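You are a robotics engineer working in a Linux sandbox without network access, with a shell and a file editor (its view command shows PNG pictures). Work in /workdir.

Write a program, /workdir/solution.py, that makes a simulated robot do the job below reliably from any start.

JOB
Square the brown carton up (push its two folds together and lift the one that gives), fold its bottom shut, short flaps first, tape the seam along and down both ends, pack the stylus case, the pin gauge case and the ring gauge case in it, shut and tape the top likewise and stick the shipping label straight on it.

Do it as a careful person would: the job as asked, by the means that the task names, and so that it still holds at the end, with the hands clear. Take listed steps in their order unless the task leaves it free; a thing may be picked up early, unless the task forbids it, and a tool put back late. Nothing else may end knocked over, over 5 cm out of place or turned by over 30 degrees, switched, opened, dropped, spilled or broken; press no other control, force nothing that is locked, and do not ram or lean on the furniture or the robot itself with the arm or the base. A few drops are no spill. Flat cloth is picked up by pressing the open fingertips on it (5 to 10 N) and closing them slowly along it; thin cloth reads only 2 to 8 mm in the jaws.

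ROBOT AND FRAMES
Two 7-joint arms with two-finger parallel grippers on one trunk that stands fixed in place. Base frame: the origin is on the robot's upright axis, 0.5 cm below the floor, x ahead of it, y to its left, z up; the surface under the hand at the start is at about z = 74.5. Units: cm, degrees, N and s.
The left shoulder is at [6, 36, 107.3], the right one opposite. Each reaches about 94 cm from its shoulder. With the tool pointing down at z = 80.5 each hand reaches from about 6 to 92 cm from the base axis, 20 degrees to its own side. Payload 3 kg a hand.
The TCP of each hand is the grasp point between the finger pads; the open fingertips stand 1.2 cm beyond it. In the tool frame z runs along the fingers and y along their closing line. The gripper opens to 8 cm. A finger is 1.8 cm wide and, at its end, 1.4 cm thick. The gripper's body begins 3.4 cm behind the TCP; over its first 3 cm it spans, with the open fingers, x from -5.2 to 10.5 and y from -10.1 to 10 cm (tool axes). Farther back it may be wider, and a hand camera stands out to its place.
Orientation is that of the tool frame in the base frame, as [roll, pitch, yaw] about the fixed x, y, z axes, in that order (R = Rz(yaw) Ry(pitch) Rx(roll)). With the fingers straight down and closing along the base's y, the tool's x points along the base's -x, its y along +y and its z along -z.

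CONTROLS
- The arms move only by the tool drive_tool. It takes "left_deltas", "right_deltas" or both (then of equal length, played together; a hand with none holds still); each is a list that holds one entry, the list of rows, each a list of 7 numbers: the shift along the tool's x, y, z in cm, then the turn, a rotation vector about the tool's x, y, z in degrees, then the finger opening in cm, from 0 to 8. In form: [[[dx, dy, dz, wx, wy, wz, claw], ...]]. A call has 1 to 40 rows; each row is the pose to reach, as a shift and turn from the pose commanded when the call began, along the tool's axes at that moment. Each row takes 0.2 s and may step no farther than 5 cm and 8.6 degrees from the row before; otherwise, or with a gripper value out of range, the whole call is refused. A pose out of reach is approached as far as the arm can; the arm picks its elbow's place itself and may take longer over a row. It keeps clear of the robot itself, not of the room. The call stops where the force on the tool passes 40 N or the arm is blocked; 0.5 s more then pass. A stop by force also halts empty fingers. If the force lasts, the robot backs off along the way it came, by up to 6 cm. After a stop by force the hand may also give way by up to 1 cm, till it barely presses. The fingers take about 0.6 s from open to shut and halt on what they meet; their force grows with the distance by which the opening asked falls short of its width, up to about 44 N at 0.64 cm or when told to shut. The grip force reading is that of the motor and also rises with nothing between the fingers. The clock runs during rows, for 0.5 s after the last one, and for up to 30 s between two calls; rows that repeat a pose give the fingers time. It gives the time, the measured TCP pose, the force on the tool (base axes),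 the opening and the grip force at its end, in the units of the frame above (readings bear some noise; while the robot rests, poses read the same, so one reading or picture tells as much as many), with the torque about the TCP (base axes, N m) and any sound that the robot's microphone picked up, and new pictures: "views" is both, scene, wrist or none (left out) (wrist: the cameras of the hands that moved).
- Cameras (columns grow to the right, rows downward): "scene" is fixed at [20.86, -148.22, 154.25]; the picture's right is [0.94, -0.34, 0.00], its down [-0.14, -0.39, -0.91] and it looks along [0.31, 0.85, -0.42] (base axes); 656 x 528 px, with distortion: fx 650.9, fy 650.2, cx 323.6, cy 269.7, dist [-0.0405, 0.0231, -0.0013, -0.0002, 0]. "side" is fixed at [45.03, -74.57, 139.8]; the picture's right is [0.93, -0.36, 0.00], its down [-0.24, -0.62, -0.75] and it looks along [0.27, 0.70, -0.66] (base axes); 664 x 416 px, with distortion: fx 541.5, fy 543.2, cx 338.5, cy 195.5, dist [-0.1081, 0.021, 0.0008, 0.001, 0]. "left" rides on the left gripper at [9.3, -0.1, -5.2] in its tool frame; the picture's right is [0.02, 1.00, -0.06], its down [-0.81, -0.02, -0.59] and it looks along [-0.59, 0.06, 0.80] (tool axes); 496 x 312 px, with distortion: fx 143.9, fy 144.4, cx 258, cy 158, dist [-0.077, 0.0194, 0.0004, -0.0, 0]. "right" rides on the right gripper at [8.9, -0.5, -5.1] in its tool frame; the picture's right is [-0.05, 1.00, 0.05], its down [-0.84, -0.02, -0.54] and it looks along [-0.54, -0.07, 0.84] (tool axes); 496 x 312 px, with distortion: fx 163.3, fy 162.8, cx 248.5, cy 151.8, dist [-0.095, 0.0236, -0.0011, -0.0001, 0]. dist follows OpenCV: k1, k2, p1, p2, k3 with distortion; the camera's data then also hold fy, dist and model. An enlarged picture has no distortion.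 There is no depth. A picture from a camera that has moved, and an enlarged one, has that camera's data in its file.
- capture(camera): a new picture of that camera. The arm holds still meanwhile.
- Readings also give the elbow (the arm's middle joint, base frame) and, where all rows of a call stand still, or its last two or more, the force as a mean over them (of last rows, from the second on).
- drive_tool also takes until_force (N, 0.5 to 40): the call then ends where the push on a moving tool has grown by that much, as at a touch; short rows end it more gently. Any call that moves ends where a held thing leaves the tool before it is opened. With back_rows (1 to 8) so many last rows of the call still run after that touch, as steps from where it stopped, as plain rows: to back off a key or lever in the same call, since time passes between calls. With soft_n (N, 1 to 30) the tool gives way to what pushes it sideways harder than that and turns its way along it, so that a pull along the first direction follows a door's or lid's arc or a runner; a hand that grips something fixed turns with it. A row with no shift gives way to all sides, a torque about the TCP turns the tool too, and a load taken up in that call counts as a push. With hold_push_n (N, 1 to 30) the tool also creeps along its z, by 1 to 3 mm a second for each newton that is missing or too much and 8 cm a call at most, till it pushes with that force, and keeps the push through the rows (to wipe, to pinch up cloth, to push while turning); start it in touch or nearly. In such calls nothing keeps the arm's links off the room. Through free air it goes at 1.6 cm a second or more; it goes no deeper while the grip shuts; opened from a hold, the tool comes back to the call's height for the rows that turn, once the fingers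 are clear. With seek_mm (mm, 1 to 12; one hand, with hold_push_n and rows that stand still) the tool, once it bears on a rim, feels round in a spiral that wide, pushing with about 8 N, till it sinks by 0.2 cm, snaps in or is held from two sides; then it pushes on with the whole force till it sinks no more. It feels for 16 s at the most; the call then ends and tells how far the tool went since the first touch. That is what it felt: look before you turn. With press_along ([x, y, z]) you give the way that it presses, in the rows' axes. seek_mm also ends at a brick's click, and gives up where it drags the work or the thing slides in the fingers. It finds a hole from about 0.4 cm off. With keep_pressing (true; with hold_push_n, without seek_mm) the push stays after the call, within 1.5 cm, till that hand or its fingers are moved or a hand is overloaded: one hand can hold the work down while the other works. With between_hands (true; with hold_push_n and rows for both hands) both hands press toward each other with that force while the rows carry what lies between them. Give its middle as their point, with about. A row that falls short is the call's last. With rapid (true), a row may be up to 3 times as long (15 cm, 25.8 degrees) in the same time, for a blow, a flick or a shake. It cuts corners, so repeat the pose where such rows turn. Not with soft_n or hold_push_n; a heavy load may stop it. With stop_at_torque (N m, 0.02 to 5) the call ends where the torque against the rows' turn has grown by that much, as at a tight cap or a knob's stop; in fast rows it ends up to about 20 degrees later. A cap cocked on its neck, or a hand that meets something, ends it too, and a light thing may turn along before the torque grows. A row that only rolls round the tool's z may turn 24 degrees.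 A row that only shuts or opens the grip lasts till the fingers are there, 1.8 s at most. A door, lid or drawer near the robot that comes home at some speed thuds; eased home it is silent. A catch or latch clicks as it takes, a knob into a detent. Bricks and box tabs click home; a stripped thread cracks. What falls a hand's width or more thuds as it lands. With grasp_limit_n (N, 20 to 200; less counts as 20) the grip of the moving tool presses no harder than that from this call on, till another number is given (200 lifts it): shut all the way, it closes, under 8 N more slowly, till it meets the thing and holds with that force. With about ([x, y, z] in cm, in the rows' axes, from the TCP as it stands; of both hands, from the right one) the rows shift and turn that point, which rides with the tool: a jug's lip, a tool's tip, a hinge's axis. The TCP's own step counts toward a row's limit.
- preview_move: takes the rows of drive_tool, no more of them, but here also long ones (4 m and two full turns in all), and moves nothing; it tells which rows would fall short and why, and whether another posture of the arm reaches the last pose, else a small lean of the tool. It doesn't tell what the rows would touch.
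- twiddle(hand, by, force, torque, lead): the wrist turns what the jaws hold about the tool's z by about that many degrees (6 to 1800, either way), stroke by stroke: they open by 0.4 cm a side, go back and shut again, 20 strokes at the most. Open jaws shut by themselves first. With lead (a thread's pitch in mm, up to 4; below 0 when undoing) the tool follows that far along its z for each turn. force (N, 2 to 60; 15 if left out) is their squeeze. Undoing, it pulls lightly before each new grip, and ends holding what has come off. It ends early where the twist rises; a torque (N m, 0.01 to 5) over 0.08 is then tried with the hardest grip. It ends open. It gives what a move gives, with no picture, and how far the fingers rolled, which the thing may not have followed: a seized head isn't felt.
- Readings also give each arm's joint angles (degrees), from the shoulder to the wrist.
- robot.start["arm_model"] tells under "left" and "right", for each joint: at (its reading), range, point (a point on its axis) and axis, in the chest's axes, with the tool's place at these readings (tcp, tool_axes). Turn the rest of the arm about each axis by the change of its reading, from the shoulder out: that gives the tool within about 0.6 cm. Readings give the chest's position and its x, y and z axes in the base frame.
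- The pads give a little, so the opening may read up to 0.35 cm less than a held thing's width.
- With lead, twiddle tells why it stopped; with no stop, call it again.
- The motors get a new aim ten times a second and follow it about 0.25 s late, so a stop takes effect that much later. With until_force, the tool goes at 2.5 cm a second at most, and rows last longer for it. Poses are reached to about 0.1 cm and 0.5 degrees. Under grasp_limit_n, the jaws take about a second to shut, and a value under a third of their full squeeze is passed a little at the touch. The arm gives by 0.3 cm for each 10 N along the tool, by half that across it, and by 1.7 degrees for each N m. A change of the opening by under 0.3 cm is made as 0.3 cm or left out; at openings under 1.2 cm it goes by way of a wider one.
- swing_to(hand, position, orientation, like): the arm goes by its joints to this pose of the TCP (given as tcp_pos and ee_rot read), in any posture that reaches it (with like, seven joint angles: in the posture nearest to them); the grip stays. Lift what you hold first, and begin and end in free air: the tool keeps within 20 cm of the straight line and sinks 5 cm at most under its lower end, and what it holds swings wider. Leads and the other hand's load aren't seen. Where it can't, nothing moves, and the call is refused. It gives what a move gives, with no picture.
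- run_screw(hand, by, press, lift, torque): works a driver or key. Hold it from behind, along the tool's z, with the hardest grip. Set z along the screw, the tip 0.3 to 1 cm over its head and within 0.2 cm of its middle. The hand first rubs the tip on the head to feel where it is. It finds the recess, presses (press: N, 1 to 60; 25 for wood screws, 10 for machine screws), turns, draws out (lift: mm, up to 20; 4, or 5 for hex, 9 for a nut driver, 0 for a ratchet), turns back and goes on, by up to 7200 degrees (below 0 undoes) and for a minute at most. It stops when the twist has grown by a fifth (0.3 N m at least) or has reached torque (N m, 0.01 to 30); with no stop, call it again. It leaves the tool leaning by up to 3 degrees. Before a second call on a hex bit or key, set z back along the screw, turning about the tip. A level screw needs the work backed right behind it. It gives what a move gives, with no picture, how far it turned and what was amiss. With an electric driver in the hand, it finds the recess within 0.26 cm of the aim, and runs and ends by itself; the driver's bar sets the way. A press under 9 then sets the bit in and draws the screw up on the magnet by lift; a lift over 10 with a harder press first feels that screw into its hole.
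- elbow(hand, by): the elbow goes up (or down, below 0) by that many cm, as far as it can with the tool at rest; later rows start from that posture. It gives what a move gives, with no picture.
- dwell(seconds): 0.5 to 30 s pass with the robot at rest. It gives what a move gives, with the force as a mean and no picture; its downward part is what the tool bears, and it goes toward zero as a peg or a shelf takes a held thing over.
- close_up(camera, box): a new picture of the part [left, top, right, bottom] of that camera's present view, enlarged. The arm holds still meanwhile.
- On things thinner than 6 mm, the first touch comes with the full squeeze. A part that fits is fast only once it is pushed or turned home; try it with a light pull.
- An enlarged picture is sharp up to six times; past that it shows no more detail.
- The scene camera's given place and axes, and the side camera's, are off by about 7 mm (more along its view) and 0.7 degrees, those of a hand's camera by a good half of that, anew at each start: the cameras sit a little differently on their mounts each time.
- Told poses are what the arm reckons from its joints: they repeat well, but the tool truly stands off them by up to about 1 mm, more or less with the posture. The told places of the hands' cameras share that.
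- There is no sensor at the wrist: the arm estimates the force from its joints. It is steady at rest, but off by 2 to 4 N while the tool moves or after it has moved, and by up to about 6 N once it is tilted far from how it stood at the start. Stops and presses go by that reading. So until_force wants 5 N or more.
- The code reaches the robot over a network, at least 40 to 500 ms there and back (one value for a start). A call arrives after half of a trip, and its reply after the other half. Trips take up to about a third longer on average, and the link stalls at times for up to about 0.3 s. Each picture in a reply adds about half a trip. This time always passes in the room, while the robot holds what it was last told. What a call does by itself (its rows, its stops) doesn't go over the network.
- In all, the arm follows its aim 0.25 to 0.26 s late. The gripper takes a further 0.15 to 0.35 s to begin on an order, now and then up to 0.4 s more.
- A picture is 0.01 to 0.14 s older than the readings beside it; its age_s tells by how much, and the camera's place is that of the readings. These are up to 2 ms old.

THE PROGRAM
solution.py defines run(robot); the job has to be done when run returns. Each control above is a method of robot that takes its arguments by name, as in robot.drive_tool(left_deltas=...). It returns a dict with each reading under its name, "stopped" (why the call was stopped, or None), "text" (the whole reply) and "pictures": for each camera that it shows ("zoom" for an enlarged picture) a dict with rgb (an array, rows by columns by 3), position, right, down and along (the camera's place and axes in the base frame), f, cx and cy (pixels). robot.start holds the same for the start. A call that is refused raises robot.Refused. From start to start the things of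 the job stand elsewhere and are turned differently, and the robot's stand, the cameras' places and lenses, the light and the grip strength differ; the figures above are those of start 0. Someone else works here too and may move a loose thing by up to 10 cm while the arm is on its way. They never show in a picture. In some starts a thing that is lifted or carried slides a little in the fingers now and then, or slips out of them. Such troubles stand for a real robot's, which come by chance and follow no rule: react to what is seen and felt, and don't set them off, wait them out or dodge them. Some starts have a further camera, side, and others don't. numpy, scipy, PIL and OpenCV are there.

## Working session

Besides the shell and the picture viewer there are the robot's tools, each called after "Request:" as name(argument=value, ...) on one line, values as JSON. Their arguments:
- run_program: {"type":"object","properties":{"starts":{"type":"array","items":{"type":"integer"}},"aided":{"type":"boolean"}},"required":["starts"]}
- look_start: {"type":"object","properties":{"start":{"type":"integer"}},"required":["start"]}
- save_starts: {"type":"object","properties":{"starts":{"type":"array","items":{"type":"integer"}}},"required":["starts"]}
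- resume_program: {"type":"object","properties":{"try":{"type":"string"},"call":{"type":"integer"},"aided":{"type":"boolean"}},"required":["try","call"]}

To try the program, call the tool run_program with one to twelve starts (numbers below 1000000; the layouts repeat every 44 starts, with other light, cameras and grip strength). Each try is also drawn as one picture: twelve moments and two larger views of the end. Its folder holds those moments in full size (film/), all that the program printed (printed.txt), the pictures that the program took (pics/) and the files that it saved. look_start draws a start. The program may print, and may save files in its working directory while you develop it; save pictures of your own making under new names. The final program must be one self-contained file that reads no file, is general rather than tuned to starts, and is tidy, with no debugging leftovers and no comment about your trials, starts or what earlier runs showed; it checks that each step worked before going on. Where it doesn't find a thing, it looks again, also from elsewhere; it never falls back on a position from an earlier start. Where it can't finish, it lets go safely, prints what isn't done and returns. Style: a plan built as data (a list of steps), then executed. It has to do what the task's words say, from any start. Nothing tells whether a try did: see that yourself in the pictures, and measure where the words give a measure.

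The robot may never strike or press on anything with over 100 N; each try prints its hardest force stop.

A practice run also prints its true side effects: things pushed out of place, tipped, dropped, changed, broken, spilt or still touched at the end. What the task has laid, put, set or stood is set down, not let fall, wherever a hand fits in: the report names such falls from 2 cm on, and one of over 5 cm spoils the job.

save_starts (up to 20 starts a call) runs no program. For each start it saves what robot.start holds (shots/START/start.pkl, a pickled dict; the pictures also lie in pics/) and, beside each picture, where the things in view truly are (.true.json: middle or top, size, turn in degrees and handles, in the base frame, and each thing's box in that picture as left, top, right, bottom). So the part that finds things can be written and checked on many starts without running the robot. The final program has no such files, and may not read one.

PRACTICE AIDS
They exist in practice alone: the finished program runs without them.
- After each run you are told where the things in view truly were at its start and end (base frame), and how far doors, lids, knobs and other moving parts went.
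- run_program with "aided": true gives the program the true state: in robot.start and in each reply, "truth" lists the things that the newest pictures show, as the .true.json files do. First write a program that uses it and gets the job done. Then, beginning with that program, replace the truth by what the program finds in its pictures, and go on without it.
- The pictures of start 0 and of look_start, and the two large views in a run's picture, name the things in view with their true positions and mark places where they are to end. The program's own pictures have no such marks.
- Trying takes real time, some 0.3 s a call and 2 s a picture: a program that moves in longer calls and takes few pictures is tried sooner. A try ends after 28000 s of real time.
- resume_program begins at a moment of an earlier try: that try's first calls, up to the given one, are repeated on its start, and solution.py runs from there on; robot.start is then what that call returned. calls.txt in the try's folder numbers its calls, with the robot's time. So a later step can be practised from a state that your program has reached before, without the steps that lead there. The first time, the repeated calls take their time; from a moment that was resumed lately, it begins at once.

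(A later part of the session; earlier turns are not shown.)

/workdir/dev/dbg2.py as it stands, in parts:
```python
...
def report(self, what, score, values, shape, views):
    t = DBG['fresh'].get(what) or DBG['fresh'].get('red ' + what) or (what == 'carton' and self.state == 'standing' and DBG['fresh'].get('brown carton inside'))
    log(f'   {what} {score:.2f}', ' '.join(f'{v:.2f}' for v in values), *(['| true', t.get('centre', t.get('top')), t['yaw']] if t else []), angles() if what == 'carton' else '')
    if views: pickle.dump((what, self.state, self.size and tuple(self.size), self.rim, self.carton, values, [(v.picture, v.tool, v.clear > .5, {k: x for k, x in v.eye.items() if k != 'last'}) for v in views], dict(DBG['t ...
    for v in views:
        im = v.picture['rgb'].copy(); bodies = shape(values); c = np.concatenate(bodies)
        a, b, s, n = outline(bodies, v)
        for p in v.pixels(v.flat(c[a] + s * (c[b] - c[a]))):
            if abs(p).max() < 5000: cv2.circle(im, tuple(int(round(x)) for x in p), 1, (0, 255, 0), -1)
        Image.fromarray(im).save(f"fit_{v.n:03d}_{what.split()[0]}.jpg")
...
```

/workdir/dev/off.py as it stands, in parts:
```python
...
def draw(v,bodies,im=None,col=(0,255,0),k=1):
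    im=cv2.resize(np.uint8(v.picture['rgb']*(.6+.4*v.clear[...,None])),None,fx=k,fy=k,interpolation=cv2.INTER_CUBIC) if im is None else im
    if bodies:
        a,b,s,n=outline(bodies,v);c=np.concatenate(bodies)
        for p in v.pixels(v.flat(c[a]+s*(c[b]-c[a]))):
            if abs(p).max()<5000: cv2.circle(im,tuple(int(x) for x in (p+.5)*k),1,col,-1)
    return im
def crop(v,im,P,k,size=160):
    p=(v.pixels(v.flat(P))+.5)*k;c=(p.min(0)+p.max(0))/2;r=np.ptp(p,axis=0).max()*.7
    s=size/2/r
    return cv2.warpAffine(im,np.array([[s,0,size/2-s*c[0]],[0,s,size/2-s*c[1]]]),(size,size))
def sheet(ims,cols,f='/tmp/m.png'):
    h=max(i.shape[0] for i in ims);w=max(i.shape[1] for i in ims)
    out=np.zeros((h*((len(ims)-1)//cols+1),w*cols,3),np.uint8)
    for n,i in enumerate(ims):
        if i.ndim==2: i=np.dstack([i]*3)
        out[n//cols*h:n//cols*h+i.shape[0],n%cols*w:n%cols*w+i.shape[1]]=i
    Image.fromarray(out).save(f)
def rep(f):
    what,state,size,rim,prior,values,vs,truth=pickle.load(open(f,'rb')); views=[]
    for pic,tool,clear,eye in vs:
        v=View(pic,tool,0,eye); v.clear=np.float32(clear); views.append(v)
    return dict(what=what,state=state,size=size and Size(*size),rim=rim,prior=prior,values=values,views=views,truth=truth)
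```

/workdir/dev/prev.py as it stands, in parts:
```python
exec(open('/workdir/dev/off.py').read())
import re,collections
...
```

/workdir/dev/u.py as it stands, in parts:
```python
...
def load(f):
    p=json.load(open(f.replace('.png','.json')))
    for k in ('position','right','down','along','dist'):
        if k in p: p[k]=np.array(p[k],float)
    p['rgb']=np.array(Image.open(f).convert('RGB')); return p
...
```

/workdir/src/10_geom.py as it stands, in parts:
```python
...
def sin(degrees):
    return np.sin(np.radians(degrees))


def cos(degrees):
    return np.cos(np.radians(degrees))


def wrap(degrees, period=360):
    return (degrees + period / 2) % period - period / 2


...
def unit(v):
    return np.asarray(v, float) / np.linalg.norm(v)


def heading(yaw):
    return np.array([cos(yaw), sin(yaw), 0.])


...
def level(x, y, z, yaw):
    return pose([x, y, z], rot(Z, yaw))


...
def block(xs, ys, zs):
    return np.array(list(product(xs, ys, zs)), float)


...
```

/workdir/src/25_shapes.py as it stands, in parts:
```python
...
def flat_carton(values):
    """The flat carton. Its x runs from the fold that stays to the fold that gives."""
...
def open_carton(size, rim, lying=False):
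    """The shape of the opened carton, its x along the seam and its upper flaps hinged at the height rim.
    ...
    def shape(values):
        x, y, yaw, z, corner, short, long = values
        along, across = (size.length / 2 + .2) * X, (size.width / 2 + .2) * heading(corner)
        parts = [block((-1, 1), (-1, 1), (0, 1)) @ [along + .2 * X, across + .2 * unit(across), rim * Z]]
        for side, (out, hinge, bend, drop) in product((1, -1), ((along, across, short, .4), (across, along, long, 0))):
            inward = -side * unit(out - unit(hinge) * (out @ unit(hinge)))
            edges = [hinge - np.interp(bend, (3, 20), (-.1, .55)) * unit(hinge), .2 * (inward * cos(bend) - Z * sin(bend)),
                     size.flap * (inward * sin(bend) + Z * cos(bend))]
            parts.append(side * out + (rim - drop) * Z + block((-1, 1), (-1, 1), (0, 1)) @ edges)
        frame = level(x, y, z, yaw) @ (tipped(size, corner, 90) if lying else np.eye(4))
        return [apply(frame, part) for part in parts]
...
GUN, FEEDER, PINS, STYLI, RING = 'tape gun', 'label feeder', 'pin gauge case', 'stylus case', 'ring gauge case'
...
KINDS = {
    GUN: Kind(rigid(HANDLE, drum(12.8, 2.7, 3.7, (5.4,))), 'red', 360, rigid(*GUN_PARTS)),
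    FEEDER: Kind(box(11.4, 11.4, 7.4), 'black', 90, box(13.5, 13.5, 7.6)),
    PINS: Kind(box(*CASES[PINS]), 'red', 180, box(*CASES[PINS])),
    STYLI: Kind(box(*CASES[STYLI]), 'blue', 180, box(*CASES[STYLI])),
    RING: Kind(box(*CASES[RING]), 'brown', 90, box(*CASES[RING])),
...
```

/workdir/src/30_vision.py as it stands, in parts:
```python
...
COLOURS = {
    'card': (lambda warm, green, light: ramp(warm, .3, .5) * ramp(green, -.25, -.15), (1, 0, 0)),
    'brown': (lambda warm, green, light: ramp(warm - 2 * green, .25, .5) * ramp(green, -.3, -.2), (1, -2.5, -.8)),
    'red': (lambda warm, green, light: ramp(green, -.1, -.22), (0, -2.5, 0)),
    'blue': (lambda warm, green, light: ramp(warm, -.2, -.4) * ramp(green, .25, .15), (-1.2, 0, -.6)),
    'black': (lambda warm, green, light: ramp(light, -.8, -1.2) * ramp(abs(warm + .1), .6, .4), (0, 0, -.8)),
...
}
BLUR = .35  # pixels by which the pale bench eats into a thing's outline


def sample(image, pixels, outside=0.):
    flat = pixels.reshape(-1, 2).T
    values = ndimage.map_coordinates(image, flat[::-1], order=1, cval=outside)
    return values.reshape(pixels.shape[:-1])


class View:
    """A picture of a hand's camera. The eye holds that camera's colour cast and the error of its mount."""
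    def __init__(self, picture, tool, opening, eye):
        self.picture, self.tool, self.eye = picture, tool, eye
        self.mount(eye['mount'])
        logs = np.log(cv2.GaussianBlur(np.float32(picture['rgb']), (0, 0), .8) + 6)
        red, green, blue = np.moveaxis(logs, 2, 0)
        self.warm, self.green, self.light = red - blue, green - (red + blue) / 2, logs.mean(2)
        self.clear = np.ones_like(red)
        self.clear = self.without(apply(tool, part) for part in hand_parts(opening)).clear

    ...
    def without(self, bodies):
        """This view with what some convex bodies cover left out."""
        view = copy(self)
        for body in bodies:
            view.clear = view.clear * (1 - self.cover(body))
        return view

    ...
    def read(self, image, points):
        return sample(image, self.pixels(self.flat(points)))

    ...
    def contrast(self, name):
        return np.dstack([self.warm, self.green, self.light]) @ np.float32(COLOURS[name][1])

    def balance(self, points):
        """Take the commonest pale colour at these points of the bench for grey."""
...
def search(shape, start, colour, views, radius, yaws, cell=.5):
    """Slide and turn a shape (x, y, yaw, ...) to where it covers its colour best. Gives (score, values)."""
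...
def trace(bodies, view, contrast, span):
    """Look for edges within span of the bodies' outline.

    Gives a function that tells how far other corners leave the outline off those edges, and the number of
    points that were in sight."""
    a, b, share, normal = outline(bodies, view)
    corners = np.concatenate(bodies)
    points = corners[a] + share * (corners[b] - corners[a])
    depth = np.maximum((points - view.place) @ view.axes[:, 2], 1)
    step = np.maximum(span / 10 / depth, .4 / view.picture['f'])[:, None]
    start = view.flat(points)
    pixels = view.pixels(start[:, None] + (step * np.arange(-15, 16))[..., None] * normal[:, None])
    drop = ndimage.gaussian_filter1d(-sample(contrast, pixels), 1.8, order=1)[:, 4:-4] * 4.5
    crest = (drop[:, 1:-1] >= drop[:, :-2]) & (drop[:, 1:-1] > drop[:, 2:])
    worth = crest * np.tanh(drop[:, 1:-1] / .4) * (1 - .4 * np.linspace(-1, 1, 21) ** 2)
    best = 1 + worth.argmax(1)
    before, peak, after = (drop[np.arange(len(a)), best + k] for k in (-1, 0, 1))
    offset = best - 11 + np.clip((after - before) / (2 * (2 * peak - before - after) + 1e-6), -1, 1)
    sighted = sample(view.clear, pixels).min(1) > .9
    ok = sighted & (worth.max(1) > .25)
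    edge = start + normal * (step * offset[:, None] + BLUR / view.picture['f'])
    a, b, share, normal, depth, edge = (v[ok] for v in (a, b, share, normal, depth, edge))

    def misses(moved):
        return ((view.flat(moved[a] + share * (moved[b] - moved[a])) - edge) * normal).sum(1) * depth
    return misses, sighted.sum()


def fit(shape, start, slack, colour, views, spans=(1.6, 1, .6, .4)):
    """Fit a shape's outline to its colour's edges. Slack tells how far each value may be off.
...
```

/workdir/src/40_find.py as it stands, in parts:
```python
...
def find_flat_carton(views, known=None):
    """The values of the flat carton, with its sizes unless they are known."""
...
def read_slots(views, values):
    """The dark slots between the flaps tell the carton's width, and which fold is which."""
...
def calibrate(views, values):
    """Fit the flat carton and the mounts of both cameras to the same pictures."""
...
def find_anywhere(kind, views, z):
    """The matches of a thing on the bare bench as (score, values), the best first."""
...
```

```bash
cd /workdir && cat > dev/f1.py <<'E'
exec(open('/workdir/dev/off.py').read())
ims=[]
for f in sorted(glob.glob('runs/059*/rep_*carton.pkl'))[:2]:
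    r=rep(f); t=r['truth']; size=r['size']; sh=open_carton(size,r['rim'])
    c=np.array(t['brown carton']['centre']); yaw=t['brown carton']['yaw']; co=t['brown carton right wall']['now']
    ce=c+.2*heading(yaw+90)+7.2*heading(yaw+co)
    tv=np.r_[ce[:2],yaw,74.85,co,t['brown carton left bottom flap']['now'],0]
    print(size,r['values'],tv,t['brown carton']['size'],t['brown carton inside'])
    for v in r['views']:
        im=draw(v,sh(tv),k=4); im=draw(v,sh(r['values']),im,(255,0,0),k=4)
        ims.append(crop(v,im,np.concatenate(sh(tv)),4,620))
sheet(ims,2)
E
python3 dev/f1.py
```

```text
Size(length=np.float64(19.55409974603776), width=np.float64(14.354099746037736), height=np.float64(9.88461279694488)) [ 53.64 -21.57 -94.18  74.86  59.11   0.     0.  ] [ 53.85 -22.19 -90.    74.85  65.5    0.     0.  ] [19.7, 10.1, 0.4] {'name': 'brown carton inside', 'top': [54.5, -19.2, 91.6], 'size': [18.5, 13.2], 'yaw': -90.0}
Size(length=np.float64(19.55409974603776), width=np.float64(14.354099746037736), height=np.float64(9.88461279694488)) [ 53.86 -21.8   87.59  74.86  81.9   58.93   0.  ] [ 53.66 -21.43 -93.    74.85  87.3   57.4    0.  ] [19.7, 10.1, 0.4] {'name': 'brown carton inside', 'top': [53.7, -21.2, 91.6], 'size': [18.5, 13.2], 'yaw': -93.0}
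```

View /tmp/m.png

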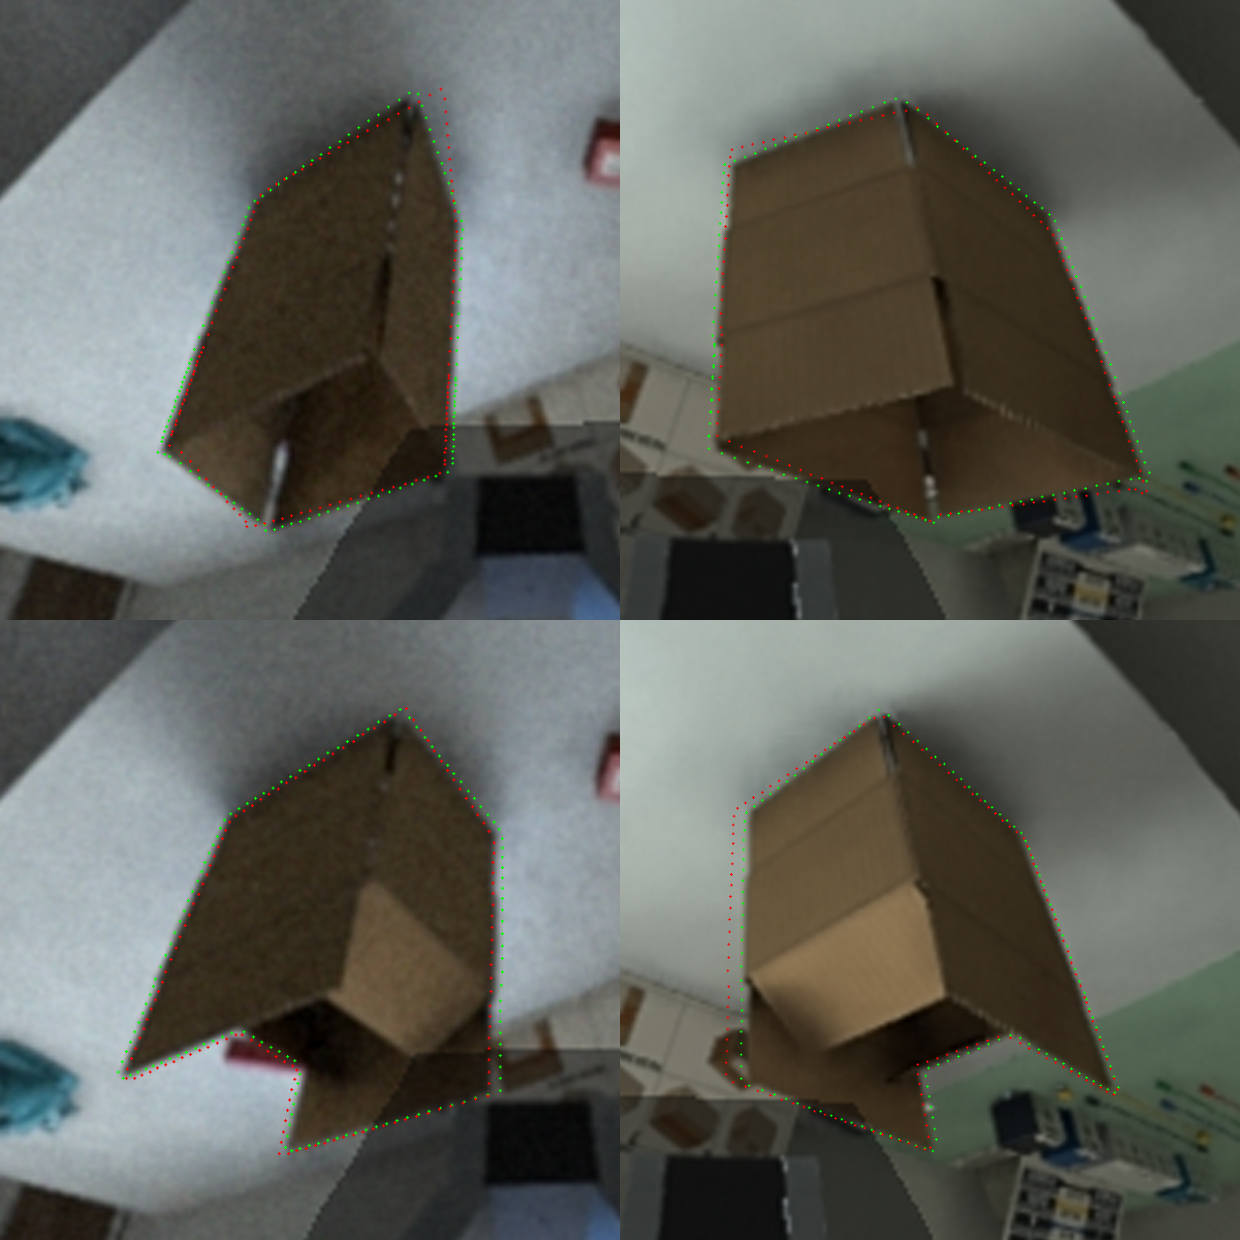

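```bash
cd /workdir && python3 - <<'E'
p='src/25_shapes.py'; s=open(p).read()
a=s.index("        along, across = (size.length / 2 + .2) * X"); b=s.index("        frame = level(x, y, z, yaw) @ (tipped")
s=s[:a]+'''        along, across = size.length / 2 * X, size.width / 2 * heading(corner)
        walls, flaps, slab = [], [], block((-1, 1), (-1, 1), (0, 1))
        for side, (out, hinge, bend, drop) in product((1, -1), ((along, across, short, .4), (across, along, long, 0))):
            inward = -side * unit(out - unit(hinge) * (out @ unit(hinge)))
            foot = side * out - .2 * inward
            edges = [hinge - np.interp(short, (3, 20), (-.1, .35)) * unit(hinge), .2 * (inward * cos(bend) - Z * sin(bend)),
                     size.flap * (inward * sin(bend) + Z * cos(bend))]
            walls.append(foot + slab @ [hinge, .2 * inward, (rim + size.flap * (short == long == 0)) * Z])
            flaps.append(foot + (rim - drop) * Z + slab @ edges)
        parts = [np.concatenate(walls)] + flaps * bool(short)
'''+s[b:]
s=s.replace("hinge - np.interp(short, (3, 20), (-.1, .35)) * unit(hinge)","hinge - .35 * unit(hinge)").replace("(rim + size.flap * (short == long == 0)) * Z","(rim if short else rim + size.flap - .2) * Z")
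open(p,'w').write(s)
E
cat > dev/f2.py <<'E'
exec(open('/workdir/dev/off.py').read())
for con in [(1,0,0),(1,0,-.2),(1,0,-.4)]:
  COLOURS['card']=(COLOURS['card'][0],con); print(con)
  for f in sorted(glob.glob('runs/059*/rep_*carton.pkl')):
    r=rep(f); t=r['truth']; size=r['size']; sh=open_carton(size,r['rim'])
    c=np.array(t['brown carton']['centre']); yaw=t['brown carton']['yaw']; co=t['brown carton right wall']['now']
    ce=c+.2*heading(yaw+90)+7.2*heading(yaw+co); b=t['brown carton left bottom flap']['now']
    tv=np.r_[ce[:2],yaw,74.85,co,b*(b>5),0]; o=[]
    for v in r['views']:
        m,n=trace(sh(tv),v,v.contrast('card'),1.); m=m(np.concatenate(sh(tv))); o+=[len(m)/n,np.median(m),np.percentile(abs(m-np.median(m)),70)]
    _, values = search(sh, r['prior'], 'card', r['views'], 12, range(-36, 37, 6), cell=1)
    s,values=fit(sh, values, (3, 3, 15, 0, 10,20*(b>5),0), 'card', r['views'], (3, 2, 1.4, 1, .8, .8))
    d=values-tv; d[2]=wrap(d[2],180); print(np.array(o),round(s,2),d)
E
python3 dev/f2.py
```

```text
(1, 0, 0)
[0.94 0.44 0.16 0.95 0.26 0.18] 0.72 [-0.08  0.22 -2.27  0.01 -5.25  0.    0.  ]
[0.94 0.34 0.23 0.95 0.21 0.16] 0.66 [ 0.25  0.22 -0.73  0.01  0.07  3.63  0.  ]
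[0.94 0.42 0.23 0.95 0.23 0.17] 0.57 [ 0.23  0.3  -0.88  0.01 -0.62  2.6   0.  ]
(1, 0, -0.2)
[0.97 0.35 0.17 0.97 0.25 0.16] 0.78 [-0.05  0.13 -1.6   0.01 -4.24  0.    0.  ]
[0.98 0.27 0.21 0.97 0.18 0.15] 0.76 [ 0.19  0.16 -0.65  0.01 -0.19  3.19  0.  ]
[0.97 0.34 0.25 0.98 0.19 0.15] 0.6 [ 0.17  0.21 -0.77  0.01 -0.52  2.6   0.  ]
(1, 0, -0.4)
[0.98 0.3  0.16 1.   0.24 0.16] 0.79 [-0.03  0.1  -1.38  0.01 -3.72  0.    0.  ]
[0.98 0.22 0.21 0.98 0.15 0.15] 0.77 [ 0.15  0.12 -0.6   0.01 -0.33  2.96  0.  ]
[0.98 0.29 0.26 0.98 0.16 0.15] 0.67 [ 0.11  0.16 -0.66  0.01 -1.02  2.6   0.  ]
```

```bash
cd /workdir && cp src/30_vision.py /tmp/30_old.py && python3 - <<'E'
p='src/30_vision.py'; s=open(p).read()
s=s.replace('''    before, peak, after = (drop[np.arange(len(a)), best + k] for k in (-1, 0, 1))
    offset = best - 11 + np.clip((after - before) / (2 * (2 * peak - before - after) + 1e-6), -1, 1)
''','''    change = sum(ndimage.gaussian_filter1d(sample(plane, pixels), 1.5, order=1) ** 2 for plane in view.planes)
    offset, reach = best - 11., np.maximum(1.5 / view.picture['f'] / step, 2)
    for _ in range(4):
        weight = change * np.exp(-((np.arange(-15, 16) - offset[:, None]) / reach) ** 2 / 2) + 1e-9
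        offset = weight @ np.arange(-15, 16) / weight.sum(1)
''')
s=s.replace("edge = start + normal * (step * offset[:, None] + BLUR / view.picture['f'])","edge = start + normal * step * offset[:, None]")
s=s.replace("        self.clear = np.ones_like(red)\n","        self.planes = np.moveaxis(np.float32(picture['rgb']), 2, 0) ** GAMMA\n        self.clear = np.ones_like(red)\n")
s=s.replace("BLUR = .35  # pixels by which the pale bench eats into a thing's outline\n","GAMMA = 1\n")
open(p,'w').write(s)
E
sed -i 's/^for con in .*/for con,GAMMA in [((1,0,0),1),((1,0,0),2.2),((1,0,-.2),1)]:/' dev/f2.py; python3 dev/f2.py; cat dev/c1.py; python3 - <<'E'
import pickle
d=pickle.load(open('/workdir/runs/049_start3/data.pkl','rb')); print(type(d), d.keys() if isinstance(d,dict) else (len(d),[type(x) for x in d][:8]))
E
ls -t /tmp/*.py | head
```

```text
(1, 0, 0)
[0.94 0.15 0.11 0.95 0.18 0.1 ] 0.86 [ 0.02 -0.06 -0.56  0.01 -1.5   0.    0.  ]
[0.94 0.08 0.22 0.95 0.1  0.1 ] 0.87 [ 0.01 -0.11 -0.41  0.01 -0.58  1.01  0.  ]
[0.94 0.13 0.21 0.95 0.1  0.12] 0.8 [-0.02 -0.04 -0.63  0.01 -0.86  2.6   0.  ]
(1, 0, 0)
[0.94 0.05 0.1  0.95 0.13 0.1 ] 0.94 [ 0.03 -0.11 -0.23  0.01 -0.34  0.    0.  ]
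[ 0.94 -0.03  0.22  0.95  0.03  0.11] 0.91 [-0.03 -0.12 -0.45  0.01 -0.14 -0.05  0.  ]
[ 0.94 -0.02  0.2   0.95  0.03  0.12] 0.89 [-0.05 -0.11 -0.6   0.01 -0.14  2.6   0.  ]
(1, 0, -0.2)
[0.97 0.15 0.11 0.97 0.18 0.1 ] 0.88 [ 0.02 -0.05 -0.59  0.01 -1.55  0.    0.  ]
[0.98 0.08 0.22 0.97 0.1  0.11] 0.9 [ 0.   -0.09 -0.47  0.01 -0.66  1.06  0.  ]
[0.97 0.13 0.21 0.98 0.1  0.12] 0.82 [-0.02 -0.04 -0.63  0.01 -0.81  2.6   0.  ]
def run(robot):
  try:
    g = Rig(robot)
    def home(h, pitch): return pose([38, -4 + 24 * SIDE[h], 119], rot(Z, -20 * (h == LEFT)) @ rot(Y, -pitch) @ down(0))
    vs = []
    for pitch in (20, -8):
        g.move({h: (home(h, pitch), 0) for h in HANDS}); vs += [g.look(h) for h in HANDS]
    for v in vs[2:]: v.balance(block(range(40, 85), range(-70, 20), (74.5,)))
    p = find_flat_carton(vs[2:]); log(p)
    c = p[[0, 1, 3]]
    def over(h, yaw):
        T = pose(c + 20 * Z - 6 * heading(yaw), down(yaw))
        while stretch(h, T) > 64: T = shifted(T, unit(([6, 36 * SIDE[h], 0] - c) * [1, 1, 0]))
        return T
    g.move({LEFT: pose([40, 45, 112], down(0)), RIGHT: (over(RIGHT, -30), 8)}); g.look(RIGHT)
    g.move({RIGHT: over(RIGHT, 70)}); g.look(RIGHT)
    g.move({RIGHT: pose(c + 5 * Z, down(20))})
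    g.shift(RIGHT, -5 * Z, 1.5, until_force=7); z0 = g.tool(RIGHT)[2, 3]
    g.shift(RIGHT, -.3 * Z); z1 = g.tool(RIGHT)[2, 3]
    log('touch', z0 - 1.2 - DBG['truth']['brown carton']['foot_top_z'][0], z1 - 1.2 - DBG['truth']['brown carton']['foot_top_z'][0])
    g.move({RIGHT: [shifted(g.aim[RIGHT], 12 * Z), pose([40, -55, 112], down(0))]})
    y = bearing(c - [6, 36, 0])
    for d in (30, -30): g.move({LEFT: (over(LEFT, y + d), 8)}); g.look(LEFT)
    DBG['z'] = z1
  except Exception: log(traceback.format_exc())
  pickle.dump(DBG, open('data.pkl', 'wb'))
<class 'dict'> dict_keys(['n', 'truth', 'fresh', 'views', 'z'])
/tmp/30_old.py
/tmp/t4.py
/tmp/t3.py
/tmp/t2.py
/tmp/t1.py
/tmp/x.py
/tmp/e.py
```

```bash
cd /workdir && sed -i 's/^GAMMA = 1$/GAMMA = 2.2  # edges are blurred evenly only in linear light/' src/30_vision.py && cat > dev/f3.py <<'E'
exec(open('/workdir/dev/off.py').read())
if len(sys.argv)>1: exec(open('/tmp/30_old.py').read())
for f in sorted(glob.glob('runs/049*/data.pkl')):
    d=pickle.load(open(f,'rb')); t=d['truth']; eyes={h:{'mount':np.zeros(6)} for h in HANDS}
    vs=[View(p,T,o,eyes[h]) for n,h,p,T,o,*_ in d['views']]; vs=vs[2:4]+vs[:2]+vs[4:]
    for v in vs[:2]: v.balance(block(range(40, 85), range(-70, 20), (74.5,)))
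    c=read_slots(vs,find_flat_carton(vs[:2])); c[3]=d['z']-1.2-.74-.035*c[6]
    for _ in range(2): s,c=calibrate(vs,c); c=read_slots(vs,c)
    L,H,_=t['brown carton']['size']; W=t['brown carton inside']['size'][1]+1.2; yaw=t['brown carton']['yaw']
    m=np.array(t['brown carton']['centre'])+W/2*heading(yaw)
    o=f"{f[9:16]} {s:.2f} pos{np.r_[c[:2]-m[:2],c[2]-yaw,c[3]-t['brown carton']['foot_top_z'][0]]} LWH{np.array([c[4]-c[6]-L,c[6]-W,c[5]-c[6]-.15-H])}"
    views=[v.without(flat_carton(c)) for v in vs[:4]]
    for name,kind in KINDS.items():
        sc,val=find_anywhere(kind,views,c[3])[0]; tt=t.get(name) or t.get('red '+name)
        views=[v.without((kind.shape if name==FEEDER else kind.bulk)(val)) for v in views]
        o+=f" | {name[:3]} {sc:.2f}"+(f" {np.linalg.norm(val[:2]-tt['centre'][:2]):.1f} {wrap(val[2]-tt['yaw'],90):.0f}" if tt else '')
    print(o)
E
python3 dev/f3.py; python3 dev/f3.py old
```

```text
start15 0.82 pos[-0.   -0.1  -0.3  -0.05] LWH[0.17 0.07 0.04] | tap 0.46 | lab 0.46 | pin 0.49 0.1 -1 | sty 0.42 0.1 0 | rin 0.40 0.2 -1
start15 0.90 pos[-0.1   0.   -0.82 -0.04] LWH[ 0.04 -0.06 -0.01] | tap 0.52 | lab 0.46 | pin 0.56 0.4 4 | sty 0.51 0.2 -0 | rin 0.49 0.3 -6Traceback (most recent call last):
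  File "/workdir/dev/f3.py", line 7, in <module>
    c=read_slots(vs,find_flat_carton(vs[:2])); c[3]=d['z']-1.2-.74-.035*c[6]
                                                    ~^^^^^
KeyError: 'z'
Traceback (most recent call last):
  File "/workdir/dev/f3.py", line 7, in <module>
    c=read_slots(vs,find_flat_carton(vs[:2])); c[3]=d['z']-1.2-.74-.035*c[6]
                                                    ~^^^^^
KeyError: 'z'
```

```bash
cd /workdir && sed -i "s/c\[3\]=d\['z'\]-1.2-.74-.035\*c\[6\]/c[3]=t['brown carton']['foot_top_z'][0]/" dev/f3.py; python3 dev/f3.py; python3 dev/f3.py old
```

```text
start15 0.82 pos[-0.01 -0.1  -0.28  0.  ] LWH[0.16 0.06 0.03] | tap 0.46 | lab 0.46 | pin 0.49 0.1 -1 | sty 0.41 0.1 0 | rin 0.41 0.2 -1
start15 0.90 pos[-0.11  0.   -0.81  0.  ] LWH[ 0.03 -0.07 -0.01] | tap 0.52 | lab 0.46 | pin 0.56 0.4 4 | sty 0.51 0.2 0 | rin 0.50 0.3 -6Traceback (most recent call last):
  File "/workdir/dev/f3.py", line 7, in <module>
    c=read_slots(vs,find_flat_carton(vs[:2])); c[3]=t['brown carton']['foot_top_z'][0]
                                                    ~^^^^^^^^^^^^^^^^
KeyError: 'brown carton'
Traceback (most recent call last):
  File "/workdir/dev/f3.py", line 7, in <module>
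    c=read_slots(vs,find_flat_carton(vs[:2])); c[3]=t['brown carton']['foot_top_z'][0]
                                                    ~^^^^^^^^^^^^^^^^
KeyError: 'brown carton'
```

```bash
cd /workdir && grep -n "def truth" -A8 dev/u.py; sed -i "s/t=d\['truth'\];/t=u.truth(int(f.split('start')[1].split('\/')[0]));/" dev/f3.py; python3 dev/f3.py; python3 dev/f3.py old
```

```text
32:def truth(i):
33-    T={}
34-    for f in glob.glob(f'/workdir/shots/{i}/pics/*.true.json'):
35-        for k,v in json.load(open(f)).items():
36-            if isinstance(v,list):
37-                for x in v: T[x['name']]=x
38-    return T
start15 0.82 pos[-0.01 -0.1  -0.28  0.  ] LWH[0.16 0.06 0.03] | tap 0.46 | lab 0.46 0.7 -1 | pin 0.49 0.1 -1 | sty 0.41 0.1 0 | rin 0.41 0.2 -1
start15 0.90 pos[-0.11  0.   -0.81  0.  ] LWH[ 0.03 -0.07 -0.01] | tap 0.52 | lab 0.46 0.9 -1 | pin 0.56 0.4 4 | sty 0.51 0.2 0 | rin 0.50 0.3 -6Traceback (most recent call last):
  File "/workdir/dev/f3.py", line 7, in <module>
    c=read_slots(vs,find_flat_carton(vs[:2])); c[3]=t['brown carton']['foot_top_z'][0]
                                                    ~^^^^^^^^^^^^^^^^
KeyError: 'brown carton'
Traceback (most recent call last):
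  File "/workdir/dev/f3.py", line 7, in <module>
    c=read_slots(vs,find_flat_carton(vs[:2])); c[3]=t['brown carton']['foot_top_z'][0]
                                                    ~^^^^^^^^^^^^^^^^
KeyError: 'brown carton'
```

```bash
cd /workdir && wc -l src/*.py && cat src/10_geom.py src/20_rig.py
```

```text
  118 src/10_geom.py
  119 src/20_rig.py
  104 src/25_shapes.py
  213 src/30_vision.py
  141 src/40_find.py
  154 src/45_ways.py
  112 src/50_bench.py
  330 src/60_job.py
  158 src/70_steps.py
   19 src/90_plan.py
 1468 total
"""Square up a carton, shut and tape its bottom, pack three cases, shut and tape its top and label it.

The job is the list PLAN at the end of this file. Units are cm, degrees, N and s; poses are 4 x 4 matrices
in the base frame.
"""
from collections import namedtuple
from copy import copy
from itertools import product

import cv2
import numpy as np
from scipy import ndimage
from scipy.spatial.transform import Rotation

X, Y, Z = np.eye(3)
LEFT, RIGHT = HANDS = ('left', 'right')
SIDE = {LEFT: 1, RIGHT: -1}
OTHER = {LEFT: RIGHT, RIGHT: LEFT}


class Failed(Exception):
    """A step did not do what it should."""


class OutOfReach(Failed):
    """An arm could not follow its way."""


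# ---------------------------------------------------------------- geometry

def sin(degrees):
    return np.sin(np.radians(degrees))


def cos(degrees):
    return np.cos(np.radians(degrees))


def wrap(degrees, period=360):
    return (degrees + period / 2) % period - period / 2


def ramp(value, zero, one):
    return np.clip((value - zero) / (one - zero), 0, 1)


def unit(v):
    return np.asarray(v, float) / np.linalg.norm(v)


def heading(yaw):
    return np.array([cos(yaw), sin(yaw), 0.])


def bearing(v):
    return np.degrees(np.arctan2(v[1], v[0]))


def rot(axis, degrees):
    return cv2.Rodrigues(unit(axis) * np.radians(degrees))[0]


def pose(place, turn=np.eye(3)):
    T = np.eye(4)
    T[:3, :3], T[:3, 3] = turn, place
    return T


def level(x, y, z, yaw):
    return pose([x, y, z], rot(Z, yaw))


def inverse(T):
    return pose(-T[:3, :3].T @ T[:3, 3], T[:3, :3].T)


def apply(T, points):
    return np.asarray(points, float) @ T[:3, :3].T + T[:3, 3]


def axes(z, x):
    """The tool's turn with its fingers along z and its camera toward x."""
    z = unit(z)
    x = unit(x - z * (x @ z))
    return np.column_stack([x, np.cross(z, x), z])


def down(yaw):
    """Fingers straight down, the camera looking along the yaw."""
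    return axes(-Z, -heading(yaw))


def leaning(toward, lean):
    """Fingers tipped out of the vertical toward a level direction, the camera on the upper side."""
    return axes(toward * sin(lean) - Z * cos(lean), toward * cos(lean) + Z * sin(lean))


def shifted(T, by):
    return pose(T[:3, 3] + by, T[:3, :3])


def apart(A, B):
    """The distance and the angle between two poses."""
    turn = np.clip((np.trace(A[:3, :3].T @ B[:3, :3]) - 1) / 2, -1, 1)
    return np.linalg.norm(A[:3, 3] - B[:3, 3]), np.degrees(np.arccos(turn))


def blend(A, B, share):
    turn = cv2.Rodrigues(A[:3, :3].T @ B[:3, :3])[0]
    return pose(A[:3, 3] + share * (B[:3, 3] - A[:3, 3]), A[:3, :3] @ cv2.Rodrigues(share * turn)[0])


def block(xs, ys, zs):
    return np.array(list(product(xs, ys, zs)), float)


def drum(x, y, radius, zs):
    return np.array([[x + radius * cos(a), y + radius * sin(a), z] for a in range(0, 360, 18) for z in zs])


# ---------------------------------------------------------------- the robot

FINGERTIP = 1.2
POSTURE = [0., 0., 0., 120., 0., 60., 0.]


def stretch(hand, tools):
    """How far the wrist is from the shoulder, for one tool pose or many."""
    along = tools[..., :3, 2]
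    arm = tools[..., :3, 3] - 20.7 * along - [6, 36 * SIDE[hand], 107.3]
    return np.hypot((arm * along).sum(-1), np.linalg.norm(np.cross(arm, along), axis=-1) - 8.8)


def rows(start, way):
    """A list of (pose, opening) as the rows that the robot takes."""
    steps = [(inverse(start) @ T, opening) for T, opening in way]
    return [[[float(v) for v in (*D[:3, 3], *Rotation.from_matrix(D[:3, :3]).as_rotvec(degrees=True), opening)]
             for D, opening in steps]]


class Rig:
    """The two hands and their cameras, driven by poses."""

    def __init__(self, robot):
        self.robot, self.reading = robot, robot.start
        self.aim = {hand: self.tool(hand) for hand in HANDS}
        self.claw = {hand: 8. for hand in HANDS}
        self.eyes = {hand: {'mount': np.zeros(6)} for hand in HANDS}

    def tool(self, hand):
        turn = Rotation.from_euler('xyz', self.reading[hand + '_ee_rot'], degrees=True)
        return pose(self.reading[hand + '_tcp_pos'], turn.as_matrix())

    def force(self, hand):
        return np.array(self.reading[hand + '_contact_force'])

    def opening(self, hand):
        return self.reading[hand + '_finger_gap']

    def call(self, control, **arguments):
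        try:
            reply = getattr(self.robot, control)(**arguments)
        except self.robot.Refused as refusal:
            raise Failed(f'{control} was refused: {refusal}') from None
        if 'left_tcp_pos' in reply:
            self.reading = reply
        return reply

    def move(self, ways, speed=20, spin=42, **options):
        """Lead the hands in step through their stations, each a pose or (pose, opening).

        Speed is in cm/s and spin in degrees/s. Tells whether a touch that was asked for ended the move."""
        ways = {hand: way if isinstance(way, list) else [way] for hand, way in ways.items()}
        paths = {hand: [(self.aim[hand], self.claw[hand])] for hand in ways}
        for k in range(max(map(len, ways.values()))):
            legs = {}
            for hand, way in ways.items():
                start, opening = paths[hand][-1]
                goal = way[min(k, len(way) - 1)]
                legs[hand] = (start, *goal) if isinstance(goal, tuple) else (start, goal, opening)
            seconds = max(np.divide(apart(start, goal), (speed, spin)).max() for start, goal, _ in legs.values())
            count = max(int(np.ceil(seconds / .2)), 1)
            for hand, (start, goal, opening) in legs.items():
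                paths[hand] += [(blend(start, goal, (n + 1) / count), opening) for n in range(count)]
        paths = {hand: path[1:] for hand, path in paths.items()}
        while all(paths.values()):
            count = min([40] + [k for hand, path in paths.items() for k, (T, _) in enumerate(path[:40])
                                if apart(self.aim[hand], T)[1] > 165])
            if self.drive({hand: path[:count] for hand, path in paths.items()}, options):
                return True
            paths = {hand: path[count:] for hand, path in paths.items()}
        return False

    def drive(self, paths, options):
        deltas = {hand + '_deltas': rows(self.aim[hand], path) for hand, path in paths.items()}
        reply = self.call('drive_tool', **deltas, **options)
        stopped, short = reply['stopped'], False
        for hand, path in paths.items():
            self.aim[hand], self.claw[hand] = path[-1]
            distance, angle = apart(self.aim[hand], self.tool(hand))
            beyond = f'{hand} hand out of reach' in reply['text']
            short |= beyond and (distance > 1.2 or angle > 6)
            if stopped or (distance > .35 or angle > 1.5) and (beyond or np.linalg.norm(self.force(hand)) < 4):
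                self.aim[hand] = self.tool(hand)
        if stopped and 'as was asked' not in stopped:
            raise Failed(stopped)
        if short and not stopped:
            raise OutOfReach('a pose is out of reach')
        return bool(stopped)

    def shift(self, hand, by, speed=20, **options):
        return self.move({hand: shifted(self.aim[hand], by)}, speed, **options)

    def grip(self, hand, opening, **options):
        self.move({hand: [(self.aim[hand], opening)] * 3}, **options)
        return self.opening(hand)

    def swing(self, hand, T):
        """Go to a pose by the joints, into the arm's easiest posture."""
        self.call('swing_to', hand=hand, position=T[:3, 3].tolist(), like=POSTURE,
                  orientation=Rotation.from_matrix(T[:3, :3]).as_euler('xyz', degrees=True).tolist())
        self.aim[hand] = self.tool(hand)

    def look(self, hand, at=None):
        """A picture of a hand's camera, enlarged round some points if they are given."""
        eye, tool = self.eyes[hand], self.tool(hand)
        if at is None:
            picture = self.call('capture', camera=hand)['pictures'][hand]
            eye['last'] = View(picture, self.tool(hand), self.opening(hand), eye)
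            return eye['last']
        last = eye['last']
        pixels = last.pixels(last.flat(apply(last.tool @ inverse(tool), at)))
        size = np.array(last.clear.shape[::-1])
        half = size * np.clip((np.ptp(pixels, axis=0) / size).max() * .75, 1 / 12, 1 / 2)
        middle = np.clip((pixels.min(0) + pixels.max(0)) / 2, half, size - half)
        box = np.r_[middle - half, middle + half].round().astype(int).tolist()
        return View(self.call('close_up', camera=hand, box=box)['pictures']['zoom'], tool, self.opening(hand), eye)
```

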